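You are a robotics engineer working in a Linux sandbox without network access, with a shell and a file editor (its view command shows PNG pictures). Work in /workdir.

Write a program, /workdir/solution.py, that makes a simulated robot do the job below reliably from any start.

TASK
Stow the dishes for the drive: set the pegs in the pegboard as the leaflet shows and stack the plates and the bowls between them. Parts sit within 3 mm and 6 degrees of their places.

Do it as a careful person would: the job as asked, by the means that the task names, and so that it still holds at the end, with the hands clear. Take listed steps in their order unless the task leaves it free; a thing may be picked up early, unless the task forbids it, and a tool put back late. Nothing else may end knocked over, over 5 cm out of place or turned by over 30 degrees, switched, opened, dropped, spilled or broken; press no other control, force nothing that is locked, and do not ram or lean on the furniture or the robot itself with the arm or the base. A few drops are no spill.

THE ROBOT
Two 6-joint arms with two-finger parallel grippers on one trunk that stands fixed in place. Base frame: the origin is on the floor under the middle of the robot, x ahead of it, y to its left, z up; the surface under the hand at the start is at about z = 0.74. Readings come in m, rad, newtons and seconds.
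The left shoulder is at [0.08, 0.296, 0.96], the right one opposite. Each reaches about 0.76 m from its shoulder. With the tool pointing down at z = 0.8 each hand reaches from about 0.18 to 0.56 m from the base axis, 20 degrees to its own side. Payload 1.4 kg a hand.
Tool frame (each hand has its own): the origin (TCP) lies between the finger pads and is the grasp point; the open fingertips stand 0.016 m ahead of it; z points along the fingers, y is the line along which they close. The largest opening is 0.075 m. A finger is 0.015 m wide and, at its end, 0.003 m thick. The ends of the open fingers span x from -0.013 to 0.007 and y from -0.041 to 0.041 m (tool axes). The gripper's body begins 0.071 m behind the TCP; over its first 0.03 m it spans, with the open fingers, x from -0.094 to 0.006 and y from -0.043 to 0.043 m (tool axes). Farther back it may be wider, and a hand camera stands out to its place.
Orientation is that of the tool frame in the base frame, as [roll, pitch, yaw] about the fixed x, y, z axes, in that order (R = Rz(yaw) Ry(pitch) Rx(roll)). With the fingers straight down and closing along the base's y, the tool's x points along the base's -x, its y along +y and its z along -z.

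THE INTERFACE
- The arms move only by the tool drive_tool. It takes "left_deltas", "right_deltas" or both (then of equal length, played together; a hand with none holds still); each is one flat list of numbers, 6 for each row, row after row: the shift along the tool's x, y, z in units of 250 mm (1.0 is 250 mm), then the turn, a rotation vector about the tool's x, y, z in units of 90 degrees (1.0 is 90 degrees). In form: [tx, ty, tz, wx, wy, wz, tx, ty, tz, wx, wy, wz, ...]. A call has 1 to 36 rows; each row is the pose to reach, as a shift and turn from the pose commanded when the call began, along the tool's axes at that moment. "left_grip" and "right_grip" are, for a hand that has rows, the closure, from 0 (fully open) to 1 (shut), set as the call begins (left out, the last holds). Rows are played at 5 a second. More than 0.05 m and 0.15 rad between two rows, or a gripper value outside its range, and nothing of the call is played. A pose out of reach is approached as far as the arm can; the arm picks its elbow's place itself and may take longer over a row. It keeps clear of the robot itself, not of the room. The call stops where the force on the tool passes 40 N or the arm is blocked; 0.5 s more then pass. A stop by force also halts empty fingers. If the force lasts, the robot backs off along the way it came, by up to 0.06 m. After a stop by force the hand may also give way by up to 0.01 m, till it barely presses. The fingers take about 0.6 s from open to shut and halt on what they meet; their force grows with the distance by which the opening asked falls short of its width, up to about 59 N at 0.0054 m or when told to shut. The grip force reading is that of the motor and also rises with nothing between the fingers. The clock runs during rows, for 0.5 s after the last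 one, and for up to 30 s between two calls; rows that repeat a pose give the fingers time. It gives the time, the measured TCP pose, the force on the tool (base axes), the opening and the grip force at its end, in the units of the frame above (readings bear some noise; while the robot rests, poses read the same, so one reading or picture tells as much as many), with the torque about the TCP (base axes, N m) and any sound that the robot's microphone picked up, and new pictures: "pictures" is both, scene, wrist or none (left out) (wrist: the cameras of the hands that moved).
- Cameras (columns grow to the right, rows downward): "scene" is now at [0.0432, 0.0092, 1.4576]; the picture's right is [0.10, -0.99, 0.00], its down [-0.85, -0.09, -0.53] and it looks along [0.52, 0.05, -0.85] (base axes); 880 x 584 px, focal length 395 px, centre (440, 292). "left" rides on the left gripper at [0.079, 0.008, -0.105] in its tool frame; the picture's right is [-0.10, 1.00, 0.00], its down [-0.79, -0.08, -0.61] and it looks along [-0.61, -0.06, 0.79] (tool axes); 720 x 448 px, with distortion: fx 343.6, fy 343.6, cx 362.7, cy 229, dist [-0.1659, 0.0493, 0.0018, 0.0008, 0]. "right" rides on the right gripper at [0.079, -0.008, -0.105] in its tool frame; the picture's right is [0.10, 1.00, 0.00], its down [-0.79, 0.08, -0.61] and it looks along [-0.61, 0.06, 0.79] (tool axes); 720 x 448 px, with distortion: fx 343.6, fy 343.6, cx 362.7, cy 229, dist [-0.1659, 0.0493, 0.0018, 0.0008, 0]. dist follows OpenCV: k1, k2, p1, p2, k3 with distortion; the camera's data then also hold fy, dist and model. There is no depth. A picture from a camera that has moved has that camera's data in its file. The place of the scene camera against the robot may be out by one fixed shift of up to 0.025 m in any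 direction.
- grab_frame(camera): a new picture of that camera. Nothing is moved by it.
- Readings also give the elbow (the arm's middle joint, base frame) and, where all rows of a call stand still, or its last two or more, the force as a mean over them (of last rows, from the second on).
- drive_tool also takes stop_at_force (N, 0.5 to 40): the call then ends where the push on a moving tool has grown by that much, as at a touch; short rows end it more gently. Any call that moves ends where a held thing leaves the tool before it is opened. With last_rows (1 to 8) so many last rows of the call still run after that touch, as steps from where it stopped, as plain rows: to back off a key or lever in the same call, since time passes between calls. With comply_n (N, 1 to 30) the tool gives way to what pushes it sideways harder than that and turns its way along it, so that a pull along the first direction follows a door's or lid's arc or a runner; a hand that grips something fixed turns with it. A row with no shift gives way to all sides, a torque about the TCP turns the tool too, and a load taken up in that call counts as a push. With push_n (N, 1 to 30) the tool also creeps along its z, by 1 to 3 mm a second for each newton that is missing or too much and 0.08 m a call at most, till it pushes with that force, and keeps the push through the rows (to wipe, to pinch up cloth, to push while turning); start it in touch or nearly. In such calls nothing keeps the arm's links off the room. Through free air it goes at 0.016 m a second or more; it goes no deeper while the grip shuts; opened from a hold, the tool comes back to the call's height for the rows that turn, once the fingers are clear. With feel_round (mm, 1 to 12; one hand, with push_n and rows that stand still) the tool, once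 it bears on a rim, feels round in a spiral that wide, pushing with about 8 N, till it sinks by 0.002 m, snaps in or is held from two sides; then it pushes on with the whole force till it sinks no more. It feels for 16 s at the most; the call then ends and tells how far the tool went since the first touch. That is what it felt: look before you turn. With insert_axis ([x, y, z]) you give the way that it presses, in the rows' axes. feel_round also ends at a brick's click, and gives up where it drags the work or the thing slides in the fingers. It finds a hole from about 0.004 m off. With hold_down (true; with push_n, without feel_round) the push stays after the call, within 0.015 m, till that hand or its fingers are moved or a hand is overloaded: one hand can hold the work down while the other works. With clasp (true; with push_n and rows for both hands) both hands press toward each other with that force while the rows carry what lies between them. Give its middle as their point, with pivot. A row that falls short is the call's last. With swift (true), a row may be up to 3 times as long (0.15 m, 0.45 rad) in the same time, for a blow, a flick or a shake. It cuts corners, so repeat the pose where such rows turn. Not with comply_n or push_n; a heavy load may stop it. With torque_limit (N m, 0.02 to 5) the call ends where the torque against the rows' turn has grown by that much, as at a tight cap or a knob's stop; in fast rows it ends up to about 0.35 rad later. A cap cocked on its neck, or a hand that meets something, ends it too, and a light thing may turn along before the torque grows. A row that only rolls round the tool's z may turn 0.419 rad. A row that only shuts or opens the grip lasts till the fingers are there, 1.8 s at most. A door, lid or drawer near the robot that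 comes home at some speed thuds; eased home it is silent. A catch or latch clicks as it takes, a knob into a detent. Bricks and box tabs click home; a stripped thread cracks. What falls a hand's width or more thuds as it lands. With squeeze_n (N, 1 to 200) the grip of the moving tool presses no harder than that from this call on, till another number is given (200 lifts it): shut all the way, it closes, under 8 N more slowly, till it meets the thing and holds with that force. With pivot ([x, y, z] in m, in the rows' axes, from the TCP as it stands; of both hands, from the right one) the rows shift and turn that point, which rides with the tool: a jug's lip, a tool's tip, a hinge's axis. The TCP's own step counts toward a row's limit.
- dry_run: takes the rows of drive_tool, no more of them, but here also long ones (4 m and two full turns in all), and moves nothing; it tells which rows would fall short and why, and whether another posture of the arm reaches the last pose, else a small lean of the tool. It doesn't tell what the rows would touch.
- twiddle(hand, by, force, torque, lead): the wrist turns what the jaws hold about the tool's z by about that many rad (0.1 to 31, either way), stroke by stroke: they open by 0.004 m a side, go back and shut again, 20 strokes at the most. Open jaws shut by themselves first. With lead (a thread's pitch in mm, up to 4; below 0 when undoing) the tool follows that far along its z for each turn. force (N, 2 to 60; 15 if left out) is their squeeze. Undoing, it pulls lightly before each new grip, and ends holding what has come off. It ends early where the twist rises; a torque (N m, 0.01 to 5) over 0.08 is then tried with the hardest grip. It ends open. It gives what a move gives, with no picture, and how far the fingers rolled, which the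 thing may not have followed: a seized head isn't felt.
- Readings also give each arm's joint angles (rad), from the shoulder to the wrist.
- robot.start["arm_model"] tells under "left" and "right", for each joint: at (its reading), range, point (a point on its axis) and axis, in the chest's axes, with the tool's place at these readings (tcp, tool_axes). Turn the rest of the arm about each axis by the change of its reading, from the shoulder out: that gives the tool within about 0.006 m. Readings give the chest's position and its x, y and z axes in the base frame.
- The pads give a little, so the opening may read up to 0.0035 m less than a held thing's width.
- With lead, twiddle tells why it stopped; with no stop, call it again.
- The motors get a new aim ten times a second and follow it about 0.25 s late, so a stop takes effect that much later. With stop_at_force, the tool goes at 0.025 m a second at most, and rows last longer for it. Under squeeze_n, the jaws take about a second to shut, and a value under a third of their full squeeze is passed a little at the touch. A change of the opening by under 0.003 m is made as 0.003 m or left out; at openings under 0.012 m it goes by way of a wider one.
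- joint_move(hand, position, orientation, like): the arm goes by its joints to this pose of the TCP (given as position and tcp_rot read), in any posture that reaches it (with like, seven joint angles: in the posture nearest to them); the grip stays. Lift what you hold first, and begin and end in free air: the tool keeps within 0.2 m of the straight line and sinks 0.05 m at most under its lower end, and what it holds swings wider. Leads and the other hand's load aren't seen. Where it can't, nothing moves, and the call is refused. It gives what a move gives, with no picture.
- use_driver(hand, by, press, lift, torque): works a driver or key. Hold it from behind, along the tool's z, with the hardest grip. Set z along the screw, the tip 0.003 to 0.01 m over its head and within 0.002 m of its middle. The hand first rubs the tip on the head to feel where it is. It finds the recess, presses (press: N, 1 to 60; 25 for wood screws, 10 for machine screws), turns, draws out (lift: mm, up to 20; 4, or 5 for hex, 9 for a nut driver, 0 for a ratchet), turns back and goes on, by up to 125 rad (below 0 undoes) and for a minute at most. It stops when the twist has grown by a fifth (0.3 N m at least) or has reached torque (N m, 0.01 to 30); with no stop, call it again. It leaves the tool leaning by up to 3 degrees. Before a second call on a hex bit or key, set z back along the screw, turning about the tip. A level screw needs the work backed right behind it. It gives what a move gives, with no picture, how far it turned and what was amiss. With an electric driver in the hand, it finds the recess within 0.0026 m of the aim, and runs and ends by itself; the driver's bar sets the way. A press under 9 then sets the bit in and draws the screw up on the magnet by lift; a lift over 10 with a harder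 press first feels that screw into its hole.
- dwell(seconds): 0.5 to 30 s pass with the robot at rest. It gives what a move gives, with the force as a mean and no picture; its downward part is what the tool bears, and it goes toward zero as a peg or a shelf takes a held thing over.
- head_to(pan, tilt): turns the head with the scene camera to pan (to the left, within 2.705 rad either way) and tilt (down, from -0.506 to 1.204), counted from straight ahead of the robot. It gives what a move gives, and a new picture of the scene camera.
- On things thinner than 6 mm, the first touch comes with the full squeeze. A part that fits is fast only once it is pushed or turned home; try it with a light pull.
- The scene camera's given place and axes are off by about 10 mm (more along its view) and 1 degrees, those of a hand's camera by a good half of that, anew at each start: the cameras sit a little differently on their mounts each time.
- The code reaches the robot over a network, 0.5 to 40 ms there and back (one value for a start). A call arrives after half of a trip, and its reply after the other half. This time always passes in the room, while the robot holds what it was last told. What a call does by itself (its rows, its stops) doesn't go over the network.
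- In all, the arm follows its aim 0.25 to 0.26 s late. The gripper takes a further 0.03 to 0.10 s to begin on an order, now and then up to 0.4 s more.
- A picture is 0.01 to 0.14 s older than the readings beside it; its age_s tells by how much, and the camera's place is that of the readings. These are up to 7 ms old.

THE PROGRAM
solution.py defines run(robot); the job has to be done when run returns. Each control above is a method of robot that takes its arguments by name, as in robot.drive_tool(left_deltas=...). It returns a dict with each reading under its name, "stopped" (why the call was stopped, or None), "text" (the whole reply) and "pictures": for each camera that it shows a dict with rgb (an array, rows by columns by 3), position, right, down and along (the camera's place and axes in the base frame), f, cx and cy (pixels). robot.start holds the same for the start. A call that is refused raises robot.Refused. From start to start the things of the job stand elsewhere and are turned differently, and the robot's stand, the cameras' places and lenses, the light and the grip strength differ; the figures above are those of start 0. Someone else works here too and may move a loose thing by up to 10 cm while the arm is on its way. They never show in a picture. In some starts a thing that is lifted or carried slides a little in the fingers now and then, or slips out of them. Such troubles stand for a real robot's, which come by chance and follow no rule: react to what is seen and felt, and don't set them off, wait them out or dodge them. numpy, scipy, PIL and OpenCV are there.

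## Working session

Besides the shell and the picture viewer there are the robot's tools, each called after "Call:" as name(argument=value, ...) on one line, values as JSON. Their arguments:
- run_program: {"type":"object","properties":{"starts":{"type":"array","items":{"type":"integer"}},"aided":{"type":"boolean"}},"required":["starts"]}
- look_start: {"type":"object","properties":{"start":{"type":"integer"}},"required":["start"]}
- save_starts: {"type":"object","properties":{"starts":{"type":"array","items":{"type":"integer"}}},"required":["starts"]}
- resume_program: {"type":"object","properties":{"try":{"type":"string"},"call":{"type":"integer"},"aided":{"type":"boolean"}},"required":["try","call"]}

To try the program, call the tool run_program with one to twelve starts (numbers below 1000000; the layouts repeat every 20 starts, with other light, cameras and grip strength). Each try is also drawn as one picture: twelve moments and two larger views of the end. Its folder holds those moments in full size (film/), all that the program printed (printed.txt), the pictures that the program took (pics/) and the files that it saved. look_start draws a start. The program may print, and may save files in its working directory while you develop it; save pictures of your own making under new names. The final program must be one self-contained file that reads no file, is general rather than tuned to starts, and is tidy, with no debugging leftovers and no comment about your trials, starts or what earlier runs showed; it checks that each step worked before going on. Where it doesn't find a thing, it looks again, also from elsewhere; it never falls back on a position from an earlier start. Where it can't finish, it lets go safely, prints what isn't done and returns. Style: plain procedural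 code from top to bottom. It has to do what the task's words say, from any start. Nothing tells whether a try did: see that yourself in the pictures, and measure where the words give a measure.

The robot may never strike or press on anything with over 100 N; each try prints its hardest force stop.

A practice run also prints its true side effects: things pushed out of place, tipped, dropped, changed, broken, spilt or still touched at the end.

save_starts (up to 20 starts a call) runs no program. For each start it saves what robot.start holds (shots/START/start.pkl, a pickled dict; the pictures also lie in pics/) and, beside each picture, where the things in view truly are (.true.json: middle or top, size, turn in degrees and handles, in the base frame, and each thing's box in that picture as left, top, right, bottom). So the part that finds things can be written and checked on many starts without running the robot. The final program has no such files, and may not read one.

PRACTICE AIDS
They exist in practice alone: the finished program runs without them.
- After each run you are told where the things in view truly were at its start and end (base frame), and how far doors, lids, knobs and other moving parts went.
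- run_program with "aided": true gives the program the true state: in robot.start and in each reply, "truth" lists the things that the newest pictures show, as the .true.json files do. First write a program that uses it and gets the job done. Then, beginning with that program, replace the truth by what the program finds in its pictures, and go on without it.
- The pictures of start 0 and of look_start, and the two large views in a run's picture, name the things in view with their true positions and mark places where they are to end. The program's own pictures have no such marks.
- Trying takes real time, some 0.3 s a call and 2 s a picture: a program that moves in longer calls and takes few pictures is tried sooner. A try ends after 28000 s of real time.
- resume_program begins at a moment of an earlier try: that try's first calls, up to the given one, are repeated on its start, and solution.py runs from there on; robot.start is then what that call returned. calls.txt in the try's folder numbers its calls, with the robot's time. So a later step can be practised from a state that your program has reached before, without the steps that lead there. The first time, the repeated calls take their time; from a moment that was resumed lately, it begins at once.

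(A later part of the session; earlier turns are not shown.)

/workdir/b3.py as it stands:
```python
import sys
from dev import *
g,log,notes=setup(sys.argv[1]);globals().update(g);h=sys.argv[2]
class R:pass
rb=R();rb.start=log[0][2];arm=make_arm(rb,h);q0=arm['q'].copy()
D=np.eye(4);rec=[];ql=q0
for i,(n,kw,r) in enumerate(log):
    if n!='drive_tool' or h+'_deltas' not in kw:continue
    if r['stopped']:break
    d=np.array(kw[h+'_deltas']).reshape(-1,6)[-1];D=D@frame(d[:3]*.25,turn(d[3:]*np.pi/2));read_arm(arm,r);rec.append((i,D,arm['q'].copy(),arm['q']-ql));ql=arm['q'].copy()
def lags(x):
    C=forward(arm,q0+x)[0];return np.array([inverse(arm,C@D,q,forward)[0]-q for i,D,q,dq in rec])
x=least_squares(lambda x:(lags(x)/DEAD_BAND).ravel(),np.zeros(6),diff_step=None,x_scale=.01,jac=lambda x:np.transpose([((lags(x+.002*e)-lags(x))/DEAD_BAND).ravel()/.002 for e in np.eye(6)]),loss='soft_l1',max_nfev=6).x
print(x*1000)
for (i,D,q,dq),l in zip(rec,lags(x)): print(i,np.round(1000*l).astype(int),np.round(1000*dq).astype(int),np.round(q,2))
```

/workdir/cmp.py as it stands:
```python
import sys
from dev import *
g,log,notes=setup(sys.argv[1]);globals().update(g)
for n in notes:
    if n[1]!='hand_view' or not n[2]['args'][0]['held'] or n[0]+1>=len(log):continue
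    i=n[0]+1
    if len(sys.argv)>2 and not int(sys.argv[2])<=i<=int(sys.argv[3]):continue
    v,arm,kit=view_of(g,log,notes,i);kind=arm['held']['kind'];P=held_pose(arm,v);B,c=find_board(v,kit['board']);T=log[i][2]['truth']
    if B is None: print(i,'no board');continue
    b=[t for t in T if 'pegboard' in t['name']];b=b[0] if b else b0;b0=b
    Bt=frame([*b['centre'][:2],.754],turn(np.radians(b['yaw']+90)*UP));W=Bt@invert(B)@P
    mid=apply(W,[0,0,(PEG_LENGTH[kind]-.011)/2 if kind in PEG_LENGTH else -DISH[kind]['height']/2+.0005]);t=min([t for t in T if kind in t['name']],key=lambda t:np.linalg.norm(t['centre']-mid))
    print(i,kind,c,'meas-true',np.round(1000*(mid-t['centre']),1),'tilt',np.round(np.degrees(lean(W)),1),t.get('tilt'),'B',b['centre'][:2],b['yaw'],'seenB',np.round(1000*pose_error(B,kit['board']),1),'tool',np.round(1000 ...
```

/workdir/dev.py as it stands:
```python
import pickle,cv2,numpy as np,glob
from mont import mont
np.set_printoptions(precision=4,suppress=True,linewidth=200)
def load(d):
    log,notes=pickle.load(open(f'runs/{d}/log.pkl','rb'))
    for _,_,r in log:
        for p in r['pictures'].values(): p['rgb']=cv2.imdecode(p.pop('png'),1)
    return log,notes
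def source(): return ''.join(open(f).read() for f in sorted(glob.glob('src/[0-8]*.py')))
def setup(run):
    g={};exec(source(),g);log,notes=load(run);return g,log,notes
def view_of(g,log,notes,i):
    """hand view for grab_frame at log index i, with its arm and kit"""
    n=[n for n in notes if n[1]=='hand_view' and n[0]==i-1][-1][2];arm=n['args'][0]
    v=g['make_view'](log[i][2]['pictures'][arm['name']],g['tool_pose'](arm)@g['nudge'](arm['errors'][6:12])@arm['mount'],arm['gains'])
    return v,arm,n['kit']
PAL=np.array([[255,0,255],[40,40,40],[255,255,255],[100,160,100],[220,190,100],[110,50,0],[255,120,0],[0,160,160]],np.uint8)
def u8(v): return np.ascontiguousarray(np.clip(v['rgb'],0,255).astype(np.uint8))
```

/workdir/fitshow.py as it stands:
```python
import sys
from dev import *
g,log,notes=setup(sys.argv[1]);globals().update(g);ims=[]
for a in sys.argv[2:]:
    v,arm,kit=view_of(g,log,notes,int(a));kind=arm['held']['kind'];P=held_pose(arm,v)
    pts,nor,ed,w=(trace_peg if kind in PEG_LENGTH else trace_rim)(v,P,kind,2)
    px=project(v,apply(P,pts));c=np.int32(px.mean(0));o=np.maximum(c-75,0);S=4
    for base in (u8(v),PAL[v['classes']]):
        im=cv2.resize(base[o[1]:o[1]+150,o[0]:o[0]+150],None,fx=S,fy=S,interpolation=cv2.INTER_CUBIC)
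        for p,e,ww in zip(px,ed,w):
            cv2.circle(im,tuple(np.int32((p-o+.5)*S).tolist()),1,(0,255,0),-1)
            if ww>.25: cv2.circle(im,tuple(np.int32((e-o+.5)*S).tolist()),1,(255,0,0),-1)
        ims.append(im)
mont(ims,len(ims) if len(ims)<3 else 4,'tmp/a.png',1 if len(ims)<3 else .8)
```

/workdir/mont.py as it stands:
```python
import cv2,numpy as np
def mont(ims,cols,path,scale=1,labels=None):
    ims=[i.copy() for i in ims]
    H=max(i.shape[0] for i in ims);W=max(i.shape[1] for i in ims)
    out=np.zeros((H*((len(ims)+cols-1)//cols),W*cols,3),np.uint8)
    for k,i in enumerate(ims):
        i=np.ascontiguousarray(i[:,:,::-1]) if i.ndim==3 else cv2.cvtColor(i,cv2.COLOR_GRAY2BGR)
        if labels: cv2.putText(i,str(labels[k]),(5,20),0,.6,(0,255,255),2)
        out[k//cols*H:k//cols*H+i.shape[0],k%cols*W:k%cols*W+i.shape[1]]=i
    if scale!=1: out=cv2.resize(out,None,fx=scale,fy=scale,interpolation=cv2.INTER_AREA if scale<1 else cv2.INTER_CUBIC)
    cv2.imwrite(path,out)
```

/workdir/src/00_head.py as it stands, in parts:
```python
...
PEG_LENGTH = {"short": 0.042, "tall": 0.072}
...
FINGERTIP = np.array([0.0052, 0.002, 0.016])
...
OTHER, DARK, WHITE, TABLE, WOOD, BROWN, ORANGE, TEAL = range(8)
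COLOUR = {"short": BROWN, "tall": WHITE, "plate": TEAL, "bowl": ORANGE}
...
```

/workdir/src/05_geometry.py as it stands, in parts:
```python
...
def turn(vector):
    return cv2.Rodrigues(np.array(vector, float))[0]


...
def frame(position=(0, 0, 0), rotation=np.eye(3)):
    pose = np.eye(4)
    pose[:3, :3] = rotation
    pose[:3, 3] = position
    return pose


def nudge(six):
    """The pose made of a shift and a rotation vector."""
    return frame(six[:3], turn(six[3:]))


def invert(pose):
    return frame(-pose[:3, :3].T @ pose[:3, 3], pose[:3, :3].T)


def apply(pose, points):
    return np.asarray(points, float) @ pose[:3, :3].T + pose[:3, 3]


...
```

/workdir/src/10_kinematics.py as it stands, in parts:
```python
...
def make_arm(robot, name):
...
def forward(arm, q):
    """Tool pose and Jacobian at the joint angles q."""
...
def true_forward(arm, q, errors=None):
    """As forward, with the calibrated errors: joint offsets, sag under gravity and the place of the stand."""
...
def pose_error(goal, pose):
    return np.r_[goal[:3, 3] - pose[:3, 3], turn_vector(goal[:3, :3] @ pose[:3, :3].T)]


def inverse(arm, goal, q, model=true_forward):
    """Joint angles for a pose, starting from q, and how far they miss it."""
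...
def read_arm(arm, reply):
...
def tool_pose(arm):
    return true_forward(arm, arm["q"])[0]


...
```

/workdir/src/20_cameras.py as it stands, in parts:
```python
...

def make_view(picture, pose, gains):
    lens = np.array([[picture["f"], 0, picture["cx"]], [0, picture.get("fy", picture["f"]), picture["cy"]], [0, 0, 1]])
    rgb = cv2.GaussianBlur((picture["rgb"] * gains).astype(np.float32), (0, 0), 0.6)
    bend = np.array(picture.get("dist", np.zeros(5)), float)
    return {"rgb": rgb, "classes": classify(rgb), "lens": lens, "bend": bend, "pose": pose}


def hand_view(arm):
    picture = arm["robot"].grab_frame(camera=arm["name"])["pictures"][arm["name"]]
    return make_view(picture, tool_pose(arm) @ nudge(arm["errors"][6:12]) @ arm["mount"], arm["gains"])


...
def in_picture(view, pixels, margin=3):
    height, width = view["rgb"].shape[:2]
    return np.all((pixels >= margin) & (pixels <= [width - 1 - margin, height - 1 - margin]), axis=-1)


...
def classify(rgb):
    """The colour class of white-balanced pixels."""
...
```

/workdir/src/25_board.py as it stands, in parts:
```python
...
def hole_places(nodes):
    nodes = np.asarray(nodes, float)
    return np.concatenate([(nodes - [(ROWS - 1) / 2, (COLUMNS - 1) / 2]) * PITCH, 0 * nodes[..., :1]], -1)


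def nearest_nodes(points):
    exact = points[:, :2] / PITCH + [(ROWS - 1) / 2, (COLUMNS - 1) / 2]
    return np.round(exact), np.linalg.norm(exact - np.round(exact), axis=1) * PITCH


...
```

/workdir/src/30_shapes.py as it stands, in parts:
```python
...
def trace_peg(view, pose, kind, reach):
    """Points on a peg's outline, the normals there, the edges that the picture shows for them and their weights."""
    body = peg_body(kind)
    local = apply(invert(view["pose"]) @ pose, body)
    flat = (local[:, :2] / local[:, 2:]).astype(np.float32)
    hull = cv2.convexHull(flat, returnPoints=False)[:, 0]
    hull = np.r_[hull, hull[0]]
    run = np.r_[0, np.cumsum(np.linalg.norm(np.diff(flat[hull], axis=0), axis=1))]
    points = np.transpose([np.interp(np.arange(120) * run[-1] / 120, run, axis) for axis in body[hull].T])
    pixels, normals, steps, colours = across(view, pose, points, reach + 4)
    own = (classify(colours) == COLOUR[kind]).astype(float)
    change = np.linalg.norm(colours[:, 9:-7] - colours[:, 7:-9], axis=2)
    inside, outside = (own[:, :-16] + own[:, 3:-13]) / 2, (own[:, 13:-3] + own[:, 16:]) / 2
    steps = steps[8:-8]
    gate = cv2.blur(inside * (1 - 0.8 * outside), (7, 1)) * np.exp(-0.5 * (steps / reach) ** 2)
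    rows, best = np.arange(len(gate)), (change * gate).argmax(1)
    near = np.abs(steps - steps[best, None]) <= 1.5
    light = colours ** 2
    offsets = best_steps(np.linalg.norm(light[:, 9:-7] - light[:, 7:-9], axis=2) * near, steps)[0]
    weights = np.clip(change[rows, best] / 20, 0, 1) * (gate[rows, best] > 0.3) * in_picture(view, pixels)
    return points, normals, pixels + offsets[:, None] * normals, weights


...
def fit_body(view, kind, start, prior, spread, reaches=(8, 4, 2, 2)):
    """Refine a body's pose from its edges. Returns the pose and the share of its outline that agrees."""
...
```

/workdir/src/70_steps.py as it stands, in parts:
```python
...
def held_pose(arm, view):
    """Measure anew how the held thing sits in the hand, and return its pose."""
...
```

View /workdir/tmp/a.png

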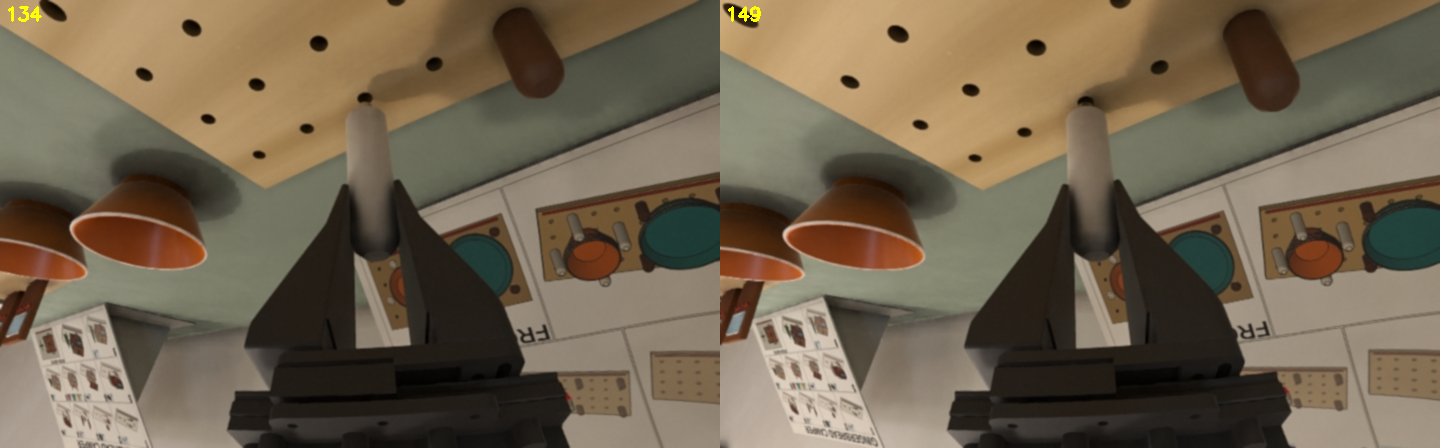

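```bash
cd /workdir; python3 - <<'EOF'
p='src/30_shapes.py';s=open(p).read()
s=s.replace('''    own = (classify(colours) == COLOUR[kind]).astype(float)
''','''    classes, hidden = classify(colours), np.zeros(len(points), bool)
    own = classes == COLOUR[kind]
    if view["grip"] is not None:
        # The pads cover a held peg's sides, and its top mirrors the dark fingers.
        _, aside, ahead = apply(invert(view["grip"]) @ pose, points).T
        hidden = (ahead < FINGERTIP[2] + 0.006) & (np.abs(aside) > 0.007)
        own |= (classes == DARK) & (points[:, 2:] > PEG_LENGTH[kind] - 0.008)
    own = own.astype(float)
''')
s=s.replace("(gate[rows, best] > 0.3) * in_picture(view, pixels)","(gate[rows, best] > 0.3) * in_picture(view, pixels) * ~hidden")
open(p,'w').write(s)
p='src/20_cameras.py';s=open(p).read()
s=s.replace('''def make_view(picture, pose, gains):''','''def make_view(picture, pose, gains, grip=None):''').replace('''"bend": bend, "pose": pose}''','''"bend": bend, "pose": pose, "grip": grip}''')
s=s.replace('''    return make_view(picture, tool_pose(arm) @ nudge(arm["errors"][6:12]) @ arm["mount"], arm["gains"])''','''    tool = tool_pose(arm)
    return make_view(picture, tool @ nudge(arm["errors"][6:12]) @ arm["mount"], arm["gains"], tool if arm["held"] else None)''')
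open(p,'w').write(s)
s=open('dev.py').read()
s=s.replace("arm['gains'])\n","arm['gains'],g['tool_pose'](arm) if arm['held'] else None)\n")
open('dev.py','w').write(s)
s=open('cmp.py').read()
s=s.replace("P=held_pose(arm,v);","h0=arm['held']['hold'];P=held_pose(arm,v);ag=fit_body(v,kind,P,P,np.ones(6)*1e-6,(2,))[1];").replace("'B',b['centre'][:2],b['yaw'],'seenB',np.round(1000*pose_error(B,kit['board']),1),","'ag %.2f'%ag,'pin',np.round(1000*(apply(invert(B)@P,[0,0,-.011])-hole_places(nearest_nodes(apply(invert(B)@P,[[0,0,-.011]]))[0][0])),1),")
open('cmp.py','w').write(s)
EOF
python3 cmp.py 013_start0; python3 fitshow.py 013_start0 160 114
```

```text
36 short 7 meas-true [ 1.8 -0.5 -0.1] tilt 2.6 3 ag 0.50 pin [15.3 -0.4 24.4] tool [11.6 -0.1 31.2] [-24.9  -0. ]
58 short 14 meas-true [ 0.2 -0.2  0.6] tilt 1.2 2 ag 0.47 pin [ 5.9 -5.5 13.1] tool [10.8  0.1 31.6] [-28.9  -0.3]
79 short 25 meas-true [0.5 1.2 0.6] tilt 1.4 2 ag 0.59 pin [ 3.5 -1.8 14.1] tool [ 2.5  0.1 36.3] [-5.3 -0.3]
86 short 21 meas-true [1.4 0.7 0.6] tilt 0.3 1 ag 0.56 pin [ 1.9 -1.3  0.1] tool [ 2.4 -0.  36.6] [-5.5 -0.1]
107 short 22 meas-true [-0.3  0.4 -0.4] tilt 1.2 2 ag 0.53 pin [ 4.4 -1.9 15.1] tool [ 3.2 -0.1 34.8] [-10.5  -0. ]
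114 short 21 meas-true [ 0.8  0.6 -0.3] tilt 1.2 1 ag 0.56 pin [-0.4 -0.4 -1.8] tool [ 3.  -0.1 35.2] [-10.8   0.1]
134 tall 9 meas-true [ 0.3 -0.7  0.1] tilt 0.9 1 ag 0.54 pin [-3.3  1.3  9.6] tool [18.3 -0.6 53.7] [-24.7   0.3]
141 tall 9 meas-true [-0.2 -1.3  0.7] tilt 4.1 0 ag 0.51 pin [-2.8  2.   0.3] tool [19.2 -0.5 52. ] [-27.3   0.1]
143 tall 9 meas-true [ 0.4 -1.3 -0.1] tilt 2.7 4 ag 0.53 pin [ 0.2 -0.1 -1.6] tool [18.3 -0.5 53.5] [-24.5   0.2]
149 tall 10 meas-true [ 0.6 -1.6 -0. ] tilt 3.2 4 ag 0.52 pin [ 1.7 -1.4  0.5] tool [18.3 -0.4 53.7] [-24.7   0.1]
153 tall 9 meas-true [ 0.7 -1.4 -0.2] tilt 3.0 5 ag 0.52 pin [ 1.7 -2.2  2.3] tool [18.3 -0.4 53.7] [-25.  -0.]
160 tall 8 meas-true [ 0.6 -1.1  0.2] tilt 3.7 5 ag 0.53 pin [ 5.1 -3.  -0.2] tool [18.3 -0.4 53.6] [-24.9  -0. ]
164 tall 9 meas-true [ 0.5 -0.9 -0. ] tilt 3.8 5 ag 0.53 pin [ 4.1 -2.8  3.6] tool [18.3 -0.4 53.8] [-24.9   0. ]
171 tall 9 meas-true [-0.4 -1.1  0.1] tilt 3.9 5 ag 0.49 pin [ 2.3 -1.9 -0.3] tool [18.3 -0.3 53.6] [-24.5   0. ]
179 tall 8 meas-true [ 0.1 -1.5 -0.4] tilt 4.4 6 ag 0.51 pin [ 6.  -3.4  0.2] tool [18.3 -0.3 53.7] [-24.8  -0.1]
187 tall 9 meas-true [ 0.4 -0.8  0. ] tilt 3.8 5 ag 0.51 pin [ 3.  -2.4 -0.4] tool [18.3 -0.3 53.6] [-24.8  -0.1]
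189 tall 9 meas-true [ 0.2 -1.1 -0.4] tilt 7.4 9 ag 0.53 pin [ 6.  -7.2  8.4] tool [18.4 -0.3 53.9] [-25.3  -0.1]
191 tall 7 meas-true [ 1.3 -1.1 -0.9] tilt 6.1 8 ag 0.50 pin [ 7.  -9.4 21.8] tool [18.3 -0.3 54.1] [-25.4  -0.1]
```

View /workdir/tmp/a.png

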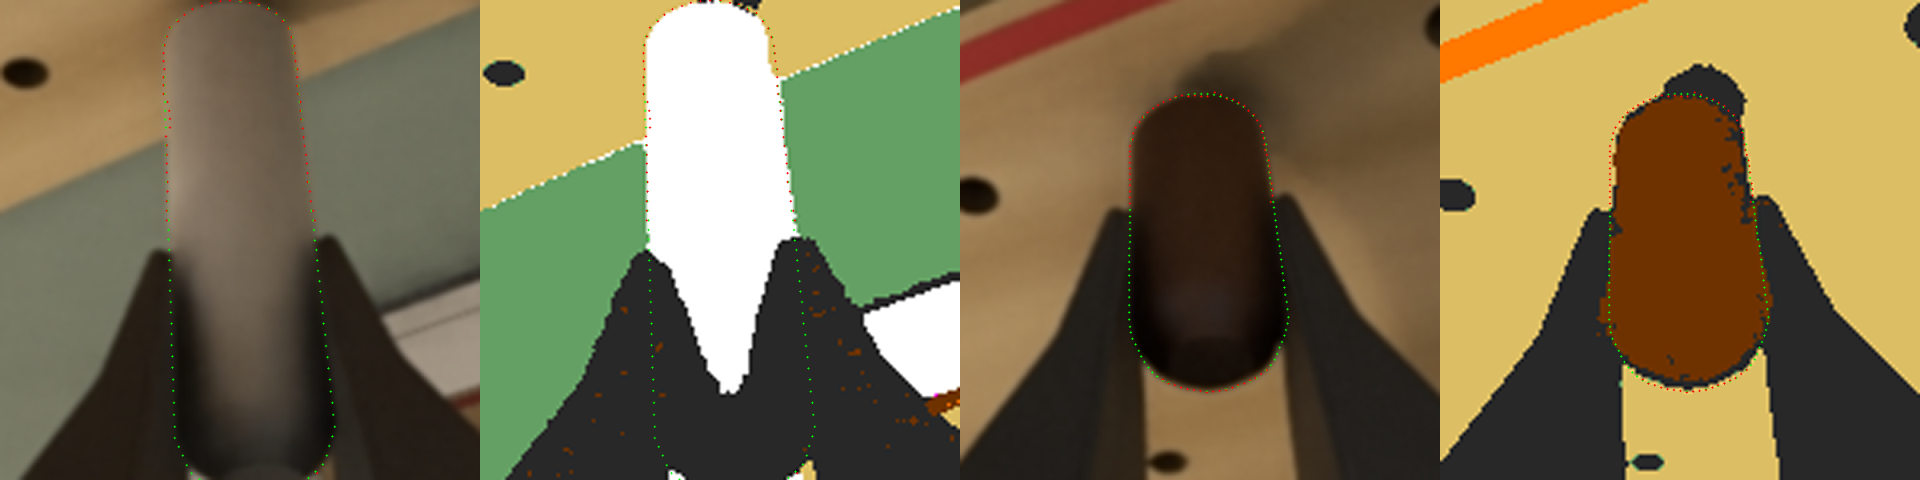

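```bash
cd /workdir; python3 b3.py 013_start0 left | awk '$1>=130 || NR==1' | head -60;  python3 - <<'EOF'
from dev import *
log,notes=load('013_start0')
for n in notes:
    if n[1]=='hand_view' and 130<n[0]<165: print(n[0],np.round(1000*n[2]['args'][0]['lag']),np.round(1000*n[2]['args'][0]['band']))
EOF
```

```text
[-1.8175 -7.0149 -2.4183  0.7433 -0.4857 -1.6852]
130 [ -4   3   9   3   0 -10] [ 0  0  0  0 -2  0] [0.86 0.62 1.69 0.34 1.58 0.07]
131 [ -4 -42 -19  19   0 -10] [  0 -23 -26  58   0   0] [0.86 0.6  1.67 0.4  1.58 0.07]
132 [  4  12 -22  29 -12 -10] [-469  431 -801  323  -54 -107] [ 0.39  1.03  0.87  0.72  1.52 -0.03]
133 [ 8 14  2 19 14 13] [14  4 14 16  4  3] [ 0.41  1.03  0.88  0.74  1.53 -0.03]
135 [  6   0  21 -22   8   8] [  0   0 -20  -2   0   0] [ 0.41  1.03  0.86  0.74  1.53 -0.03]
136 [  6   4  10 -20  11   7] [  0  -4  -8 -11   3   0] [ 0.41  1.03  0.85  0.73  1.53 -0.03]
137 [ 5 -1  7 21  5  8] [ 1  2 -6 16  2  0] [ 0.41  1.03  0.85  0.74  1.53 -0.03]
138 [ 6  1 -3  1  7  9] [-1 -2  4  0 -2 -1] [ 0.41  1.03  0.85  0.74  1.53 -0.03]
139 [ 5 21 -2  9  7  8] [ 1 39  4 -3  0  0] [ 0.41  1.07  0.85  0.74  1.53 -0.03]
140 [ 5 24 -1  9  7  6] [ 0  1 -1  0  0  1] [ 0.41  1.07  0.85  0.74  1.53 -0.03]
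142 [  4 -56  22 -19   4   7] [   2 -103  207 -173    4    1] [ 0.41  0.97  1.06  0.57  1.54 -0.03]
144 [  4 -49  10 -12   3   6] [  0 -23   4   0   1   0] [ 0.41  0.94  1.06  0.57  1.54 -0.03]
145 [  4 -43   3  -8   4   7] [  0   0   6 -16  -1   0] [ 0.41  0.94  1.07  0.55  1.54 -0.03]
146 [  4 -43   2   9   4   7] [ 0  0  1  2  0 -1] [ 0.41  0.94  1.07  0.55  1.54 -0.03]
147 [ 3 18 -2  6  3  6] [ 1  6  3 -4  1  2] [ 0.41  0.95  1.07  0.55  1.54 -0.03]
148 [ 3 10 -2  2  3  6] [ 0 12  1  0  0  0] [ 0.41  0.96  1.08  0.55  1.54 -0.03]
150 [  4 -44   2  -2   3   7] [  0 -24  -4   4   0  -1] [ 0.41  0.93  1.07  0.55  1.54 -0.03]
151 [ 3 15 -4  3  4  6] [ 1 20  5 -5 -1  1] [ 0.41  0.95  1.08  0.55  1.54 -0.03]
152 [ 3 17 -1  2  4  6] [ 0  1 -2  0  0  0] [ 0.41  0.96  1.07  0.55  1.54 -0.03]
154 [  4 -15  -1 -20  13   6] [  0  -2   0 -10   6   0] [ 0.41  0.95  1.07  0.54  1.54 -0.03]
155 [  4 -17   0 -20   8   6] [ 0  0 -1 -4  0  0] [ 0.41  0.95  1.07  0.53  1.54 -0.03]
156 [  4 -17   1  10   8   6] [0 0 0 0 0 0] [ 0.41  0.95  1.07  0.53  1.54 -0.03]
157 [  4 -17   1  12   8   6] [0 0 0 0 0 0] [ 0.41  0.95  1.07  0.53  1.54 -0.03]
158 [ 3 12 -3  6  7  6] [ 1  8  4 -3  0  0] [ 0.41  0.96  1.08  0.53  1.54 -0.03]
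159 [ 3 16 -3  3  6  5] [0 1 0 0 1 0] [ 0.41  0.96  1.08  0.53  1.54 -0.03]
161 [  4 -43 -11   1   6   5] [  0 -26   9   1   1   0] [ 0.41  0.94  1.09  0.53  1.54 -0.03]
162 [ 4 22 -8  5  8  6] [ 0  7  5 -3 -2 -1] [ 0.41  0.94  1.09  0.53  1.54 -0.03]
163 [ 3 21 -2  3  8  6] [ 1  3 -1 -1  0  0] [ 0.41  0.95  1.09  0.53  1.54 -0.03]
165 [  4 -15  -1   8  13   5] [-1 -2 -1  3  2  1] [ 0.41  0.95  1.09  0.53  1.54 -0.03]
166 [  3 -17  -1   3   6   5] [1 0 0 6 2 0] [ 0.41  0.95  1.09  0.54  1.55 -0.03]
167 [  4 -17  -1 -13   8   6] [-1  0  0 -9 -3 -1] [ 0.41  0.95  1.09  0.53  1.54 -0.03]
168 [  4 -17   1  10   8   6] [ 0  1 -2  2  0  0] [ 0.41  0.95  1.09  0.53  1.54 -0.03]
169 [ 3 17 -6  6  5  6] [ 1  2  7 -3  2  0] [ 0.41  0.95  1.09  0.53  1.54 -0.03]
170 [ 4 13 -3  3  7  6] [ 0  5  0  0 -2  0] [ 0.41  0.95  1.09  0.53  1.54 -0.03]
172 [  4 -43   3  -2   6   6] [  0 -24  -5   5   2   0] [ 0.41  0.93  1.09  0.53  1.54 -0.03]
173 [  4 -42   2 -17  11   6] [ 0 -1  1 -8  4  0] [ 0.41  0.93  1.09  0.52  1.55 -0.03]
174 [  4 -42   3  -6  -8   6] [ 0  0 -1 -6 -4  0] [ 0.41  0.93  1.09  0.52  1.54 -0.03]
175 [  5 -41   1  15  -5   6] [-1 -1  2 -1  0  0] [ 0.41  0.93  1.09  0.52  1.54 -0.03]
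176 [  5 -42   3  19  -5   6] [ 0  0 -2  1  0  0] [ 0.41  0.93  1.09  0.52  1.54 -0.03]
177 [ 3 14 -3  8 -5  4] [ 2 26  5 -5  0  2] [ 0.42  0.95  1.09  0.51  1.55 -0.03]
178 [ 3 17 -3  3 -5  4] [0 1 0 0 0 0] [ 0.42  0.95  1.09  0.51  1.55 -0.03]
180 [  4 -53  -1  -2  -5   4] [  0 -14  -2   4   0   0] [ 0.42  0.94  1.09  0.52  1.55 -0.03]
181 [  4 -44   0  15  -5   4] [ 0  1 -1  1  1  0] [ 0.42  0.94  1.09  0.52  1.55 -0.03]
182 [  3 -42  -1  19  -5   4] [ 0 -1  1  4  0  0] [ 0.42  0.94  1.09  0.52  1.55 -0.03]
183 [  4 -42   0  21  13   5] [ 0  0  0  1  2 -1] [ 0.42  0.94  1.09  0.52  1.55 -0.03]
184 [  3 -42  -2  23   6   4] [1 0 2 0 2 1] [ 0.42  0.94  1.09  0.52  1.55 -0.03]
185 [ 3 17 -8  7  7  6] [ 1  5  6 -4 -1 -2] [ 0.42  0.95  1.1   0.52  1.55 -0.03]
186 [ 4 15 -3  3  8  5] [ 0  5  0  0 -1  0] [ 0.42  0.95  1.1   0.52  1.55 -0.03]
188 [ -1 -54  23 -24 -11   4] [  -4  -81  133 -128  -14    1] [ 0.41  0.87  1.23  0.39  1.53 -0.03]
190 [ -5  16 -20  15 -12 -12] [ -5  15 -83  90 -16  -3] [ 0.41  0.89  1.15  0.48  1.52 -0.03]
192 [ -6  15 -16  12 -12 -16] [-10  43 -59  60  -7  -2] [ 0.4   0.93  1.09  0.54  1.51 -0.03]
133 [ 3. 25.  7.  5. 13. 11.] [ 3. 23. 16. 14. 13. 12.]
140 [-0. 36.  1. -4.  6.  5.] [ 3. 23. 16. 14. 13. 12.]
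142 [ -1. -26.  16. -14.   2.   5.] [ 3. 26. 16. 14. 13. 12.]
148 [-2. 40. -8.  7.  2.  4.] [ 3. 26. 16. 14. 13. 12.]
152 [-2. 47. -6.  7.  3.  4.] [ 3. 26. 16. 14. 13. 12.]
159 [-2. 45. -8.  7.  5.  4.] [ 3. 26. 16. 14. 13. 12.]
163 [-2. 51. -7.  8.  6.  4.] [ 3. 26. 16. 14. 13. 12.]
```

```bash
cd /workdir; cat > b4.py <<'EOF'
import sys
from dev import *
g,log,notes=setup(sys.argv[1]);globals().update(g);h=sys.argv[2]
class R:pass
rb=R();rb.start=log[0][2];arm=make_arm(rb,h);q0=arm['q'].copy()
x0=np.array(eval(sys.argv[3]))/1000
C=forward(arm,q0+x0)[0];C1=[forward(arm,q0+x0+.01*e)[0] for e in np.eye(6)];D=np.eye(4);rec=[];a=q0
for i,(n,kw,r) in enumerate(log):
    if n!='drive_tool' or h+'_deltas' not in kw:continue
    if r['stopped']:break
    qs=arm['q'].copy();A=[];Js=[];S=[]
    for d in np.array(kw[h+'_deltas']).reshape(-1,6)[-10:]:
        E=D@frame(d[:3]*.25,turn(d[3:]*np.pi/2))
        for _ in range(3): a=inverse(arm,C@E,a,forward)[0];T,J=forward(arm,a);a=a+np.linalg.solve(J,pose_error(C@E,T))
        A.append(a);Js.append(J);S.append(np.transpose([np.linalg.solve(J,pose_error(c@E,C@E))/.01 for c in C1]))
    long=len(kw[h+'_deltas'])>60
    D=E;read_arm(arm,r);T,J=forward(arm,arm['q']);load=-J[2]-np.cross(J[3:].T,T[:3,:3]@[-.04,0,-.12])[:,2]
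    z=true_forward(arm,arm['q'])[0][2,3]
    rec.append(dict(i=i,qs=qs,A=np.array(A),J=np.array(Js),S=np.array(S),q=arm['q'].copy(),load=load,long=long,z=z))
pickle.dump(rec,open('tmp/rec_%s_%s.pkl'%(sys.argv[1],h),'wb'))
EOF
python3 b4.py 013_start0 left "[-1.8,-7,-2.4,.7,-.5,-1.7]"; python3 b4.py 012_start0 left "[3.5,-7.5,-4.4,6,6,1.7]"
cat > b5.py <<'EOF'
from dev import *
from scipy.optimize import least_squares
R=[pickle.load(open(f'tmp/rec_{r}_start0_left.pkl','rb')) for r in('013','012')]
bad=[{41,42,43,63,64,65,84,85,91,92,112,113,117,118,119,139,140,148,158,159,169,170,177,178,185,186,32,54,75,103,130},{40,41,42,43,56,57,58,59,32,49}]
data=[(k,r) for k in(0,1) for r in R[k] if r['i'] not in bad[k]]
def sim(p,mode):
    band,bl,bias,x,lam,w,mu,rest=p[:6],p[6:9],p[9:15],p[15:27].reshape(2,6),p[27],p[28],p[29],p[30:36];out=[]
    W=np.array([1,1,1,w,w,w])
    for k,r in data:
        b=band/1000+np.r_[0,bl*np.abs(r['load'][1:4]),0,0]/100;off=np.r_[0,bias[:3]*r['load'][1:4]/100+bias[3:]/1000,0,0]
        q=(r['A'][0] if r['long'] else r['qs']).copy()
        for a,J,S in zip(r['A'],r['J'],r['S']):
            a=a+S@x[k]/1000;H=J.T@(W[:,None]**2*J)
            L=lam**2*(mode&1>0);M=mu**2*(mode&2>0)
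            K=np.linalg.inv(H+(L+M)*np.eye(6))
            for _ in range(3 if mode&1 else 1):
                aim=K@(H@a+L*q+M*rest)+off;q=np.clip(q,aim-b,aim+b)
        out.append(q-r['q'])
    return 1000*np.array(out)
p0=np.r_[4,22,13,13,11,11,0,0,0,np.zeros(6),np.zeros(12),.02,.3,.005,[0,.5,1.5,.7,1.57,0]]
sc=np.r_[[5]*6,[3]*3,[3]*3,[10]*3,[5]*12,.03,.5,.02,[2]*6]
for mode in(0,1,2):
    f=lambda z:np.r_[sim(p0+z*sc,mode).ravel()/2,z]
    z=least_squares(f,np.zeros(36),loss='soft_l1',max_nfev=14,diff_step=None,jac=lambda z:(lambda f0:np.transpose([(f(z+.02*e)-f0)/.02 for e in np.eye(36)]))(f(z))).x;p=p0+z*sc;e=sim(p,mode)
    print(mode,'mean abs',np.abs(e).mean(0).round(2),'rms',e.std(0).round(2));print(p[:15].round(1),p[27:].round(4))
EOF
time python3 b5.py
```

```text
0 mean abs [1.65 1.89 2.95 3.64 1.74 1.69] rms [3.06 3.   4.84 4.89 3.11 3.47]
[ 4.9  5.1 12.8 14.1 11.8 12.4  5.2  0.7  3.9  3.6 -4.5  2.3 -8.9 12.2  2.8] [0.02  0.3   0.005 0.    0.5   1.5   0.7   1.57  0.   ]
1 mean abs [1.65 1.89 2.95 3.64 1.74 1.69] rms [3.06 3.   4.84 4.88 3.11 3.47]
[ 4.9  5.1 12.9 14.1 11.8 12.4  5.2  0.6  3.9  3.6 -4.5  2.3 -8.9 12.3  2.8] [0.0042 0.3169 0.005  0.     0.5    1.5    0.7    1.57   0.    ]
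2 mean abs [1.66 2.07 2.98 3.68 1.74 1.68] rms [3.07 3.36 4.87 4.95 3.12 3.47]
[ 5.  10.3 13.1 15.1 11.7 12.4  3.9  0.6  1.8  2.5 -1.   0.6 -3.   5.5  0.2] [0.02   0.3919 0.0007 0.2755 0.8478 1.1887 0.5411 1.2407 0.4952]
real	0m37.058s
user	0m38.424s
sys	0m0.076s
```

```bash
cd /workdir; cat > b6.py <<'EOF'
from dev import *
exec(open('b5.py').read().split('def sim')[0])
for k in(0,1):
    for a,b in zip(R[k],R[k][1:]): b['prev']=a['A'][-1]
data=[d for d in data if 'prev' in d[1]]
def sim(lam,w,n,x=np.zeros(6)):
    W=np.array([1,1,1,w,w,w]);out=[]
    for k,r in data:
        b=np.array([4.9,5.1,12.8,14.1,11.8,12.4])/1000+np.r_[0,[5.2,.7,3.9]*np.abs(r['load'][1:4]),0,0]/100;off=np.r_[0,[3.6,-4.5,2.3]*r['load'][1:4]/100+np.array([-8.9,12.2,2.8])/1000,0,0]
        q=(r['A'][0] if r['long'] else r['qs']).copy();aim=(r['A'][0] if r['long'] else r['prev']).copy();last=aim.copy()
        for a,J in list(zip(r['A'],r['J']))+[(r['A'][-1],r['J'][-1])]*2:
            H=J.T@(W[:,None]**2*J);K=np.linalg.matrix_power(np.linalg.solve(H+lam**2*np.eye(6),lam**2*np.eye(6)),n)
            for t in((a+last)/2,a):
                aim=t+K@(aim-t);q=np.clip(q,aim+off-b,aim+off+b)
            last=a
        out.append(q-r['q'])
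    return 1000*np.array(out)
for w in(.05,.15,.4,1):
    for lam in(1e-4,.01,.02,.04,.08):
        e=sim(lam,w,1);print(w,lam,np.abs(e).mean(0).round(2),e[[i for i,(k,r) in enumerate(data) if k==0 and r['i']==135][0]].round())
e=sim(1e-4,1,1)
for (k,r),x in zip(data,e):
    if np.abs(x[1:4]).max()>11: print(k,r['i'],x.round(),r['q'].round(2),len(r['A']))
EOF
python3 b6.py
```

```text
0.05 0.0001 [1.73 3.61 3.63 4.74 2.01 1.77] [ 2.  0. 20. -2.  0.  0.]
0.05 0.01 [1.73 3.58 3.62 4.73 2.02 1.77] [ 2.  0. 20. -2.  0.  0.]
0.05 0.02 [1.74 3.53 3.61 4.62 2.09 1.77] [ 2.  0. 20. -1.  0.  0.]
0.05 0.04 [1.83 5.43 5.9  7.09 2.36 1.83] [ 2.  0. 15.  2.  1.  0.]
0.05 0.08 [ 2.41 13.63 22.24 25.88  3.93  2.72] [ 2.  0. 14.  2.  2.  0.]
0.15 0.0001 [1.73 3.61 3.63 4.74 2.01 1.77] [ 2.  0. 20. -2.  0.  0.]
0.15 0.01 [1.73 3.61 3.63 4.74 2.01 1.77] [ 2.  0. 20. -2.  0.  0.]
0.15 0.02 [1.73 3.6  3.62 4.74 2.02 1.77] [ 2.  0. 20. -2.  0.  0.]
0.15 0.04 [1.74 3.57 3.61 4.72 2.05 1.77] [ 2.  0. 20. -2.  0.  0.]
0.15 0.08 [1.82 4.02 3.92 5.08 2.18 1.78] [ 2.  0. 17.  2.  1.  0.]
0.4 0.0001 [1.73 3.61 3.63 4.74 2.01 1.77] [ 2.  0. 20. -2.  0.  0.]
0.4 0.01 [1.73 3.61 3.63 4.74 2.01 1.77] [ 2.  0. 20. -2.  0.  0.]
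0.4 0.02 [1.73 3.61 3.63 4.74 2.01 1.77] [ 2.  0. 20. -2.  0.  0.]
0.4 0.04 [1.74 3.62 3.62 4.75 2.02 1.77] [ 2.  0. 20. -2.  0.  0.]
0.4 0.08 [1.79 3.63 3.57 4.72 2.05 1.77] [ 2.  0. 20. -2.  0.  0.]
1 0.0001 [1.73 3.61 3.63 4.74 2.01 1.77] [ 2.  0. 20. -2.  0.  0.]
1 0.01 [1.73 3.61 3.63 4.74 2.01 1.77] [ 2.  0. 20. -2.  0.  0.]
1 0.02 [1.73 3.62 3.63 4.74 2.01 1.77] [ 2.  0. 20. -2.  0.  0.]
1 0.04 [1.74 3.62 3.62 4.75 2.02 1.77] [ 2.  0. 20. -2.  0.  0.]
1 0.08 [1.79 3.63 3.6  4.75 2.03 1.77] [ 2.  0. 20. -2.  0.  0.]
0 16 [-15.  -1. -14.   1.   1. -21.] [ 0.23  0.26  1.67  0.88  1.55 -0.01] 10
0 18 [ -3.  -4. -18.   6.   1.  -4.] [0.19 0.49 1.5  0.85 1.49 0.77] 10
0 34 [  8. -15.  16.  -8.  -1.   1.] [0.03 0.77 1.19 0.67 1.57 0.09] 10
0 55 [  0. -11.  -0.   3.  -1.   0.] [ 0.53  0.24  2.34  0.    1.42 -0.21] 5
0 56 [  2.   2. -15.   2.  -3.  -1.] [ 0.27  0.74  1.26  0.53  1.54 -0.  ] 10
0 57 [  0.  -3. -13.  14.  -2.  -2.] [ 0.27  0.84  1.36  0.33  1.54 -0.  ] 9
0 59 [ 0.  1. -0. 12.  3.  0.] [ 0.27  0.84  1.36  0.34  1.54 -0.  ] 3
0 71 [-1. -9. -9. 14. -0.  0.] [0.14 0.29 2.09 0.66 1.62 0.93] 6
0 73 [-1. -8. -5. 15. -3.  0.] [0.14 0.39 2.15 0.5  1.62 0.93] 10
0 100 [-2. -9. -7. 12.  1.  2.] [ 0.47  0.44  2.06  0.41  1.5  -0.31] 10
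0 115 [  1. -15.   2.  -3.  -0.  -0.] [0.35 0.73 1.53 0.65 1.55 0.07] 5
0 132 [  9. -11.  -9.  17.   0.   3.] [ 0.39  1.03  0.87  0.72  1.52 -0.03] 10
0 133 [  3.  -4. -14.   7.   3.   0.] [ 0.41  1.03  0.88  0.74  1.53 -0.03] 4
0 135 [ 2.  0. 20. -2.  0.  0.] [ 0.41  1.03  0.86  0.74  1.53 -0.03] 3
0 142 [  4. -14.   5.   1.   3.   6.] [ 0.41  0.97  1.06  0.57  1.54 -0.03] 10
0 145 [ 0. -4. -6. 13.  1.  0.] [ 0.41  0.94  1.07  0.55  1.54 -0.03] 3
0 180 [  0. -11.   2.  -4.  -0.  -0.] [ 0.42  0.94  1.09  0.52  1.55 -0.03] 4
0 188 [  4. -12.   6.  -3.   1.  -1.] [ 0.41  0.87  1.23  0.39  1.53 -0.03] 9
1 16 [-12.  -0. -17.  10.   9. -21.] [ 0.23  0.26  1.67  0.87  1.55 -0.01] 10
1 18 [ -1.  -5. -19.   9.   5.  -4.] [0.19 0.49 1.5  0.86 1.5  0.77] 10
1 20 [ 1. -4. -6. 11.  1. -7.] [0.29 0.17 2.04 0.37 1.62 0.13] 10
1 26 [-4. -9. -5. 15. 20. 10.] [0.87 0.54 1.73 0.52 1.87 0.82] 10
1 28 [-1. -3. -7. 20. 10. -2.] [0.86 0.62 1.78 0.38 1.88 0.82] 10
1 33 [ 3.  0. -1. 14.  3.  2.] [0.85 0.59 1.75 0.45 1.86 0.82] 5
1 44 [  4. -12.   5.   0.   2.   1.] [0.06 0.84 1.32 0.55 1.59 0.09] 10
1 48 [ -0. -10.   1.  13.  -8.  -1.] [ 0.53  0.3   2.37 -0.09  1.43 -0.21] 10
1 50 [  3. -14.   5.   8.   1.   1.] [ 0.53  0.23  2.33  0.    1.42 -0.22] 5
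1 53 [-0.  0. -6. 18.  6.  1.] [ 0.26  0.83  1.38  0.31  1.53 -0.01] 3
```

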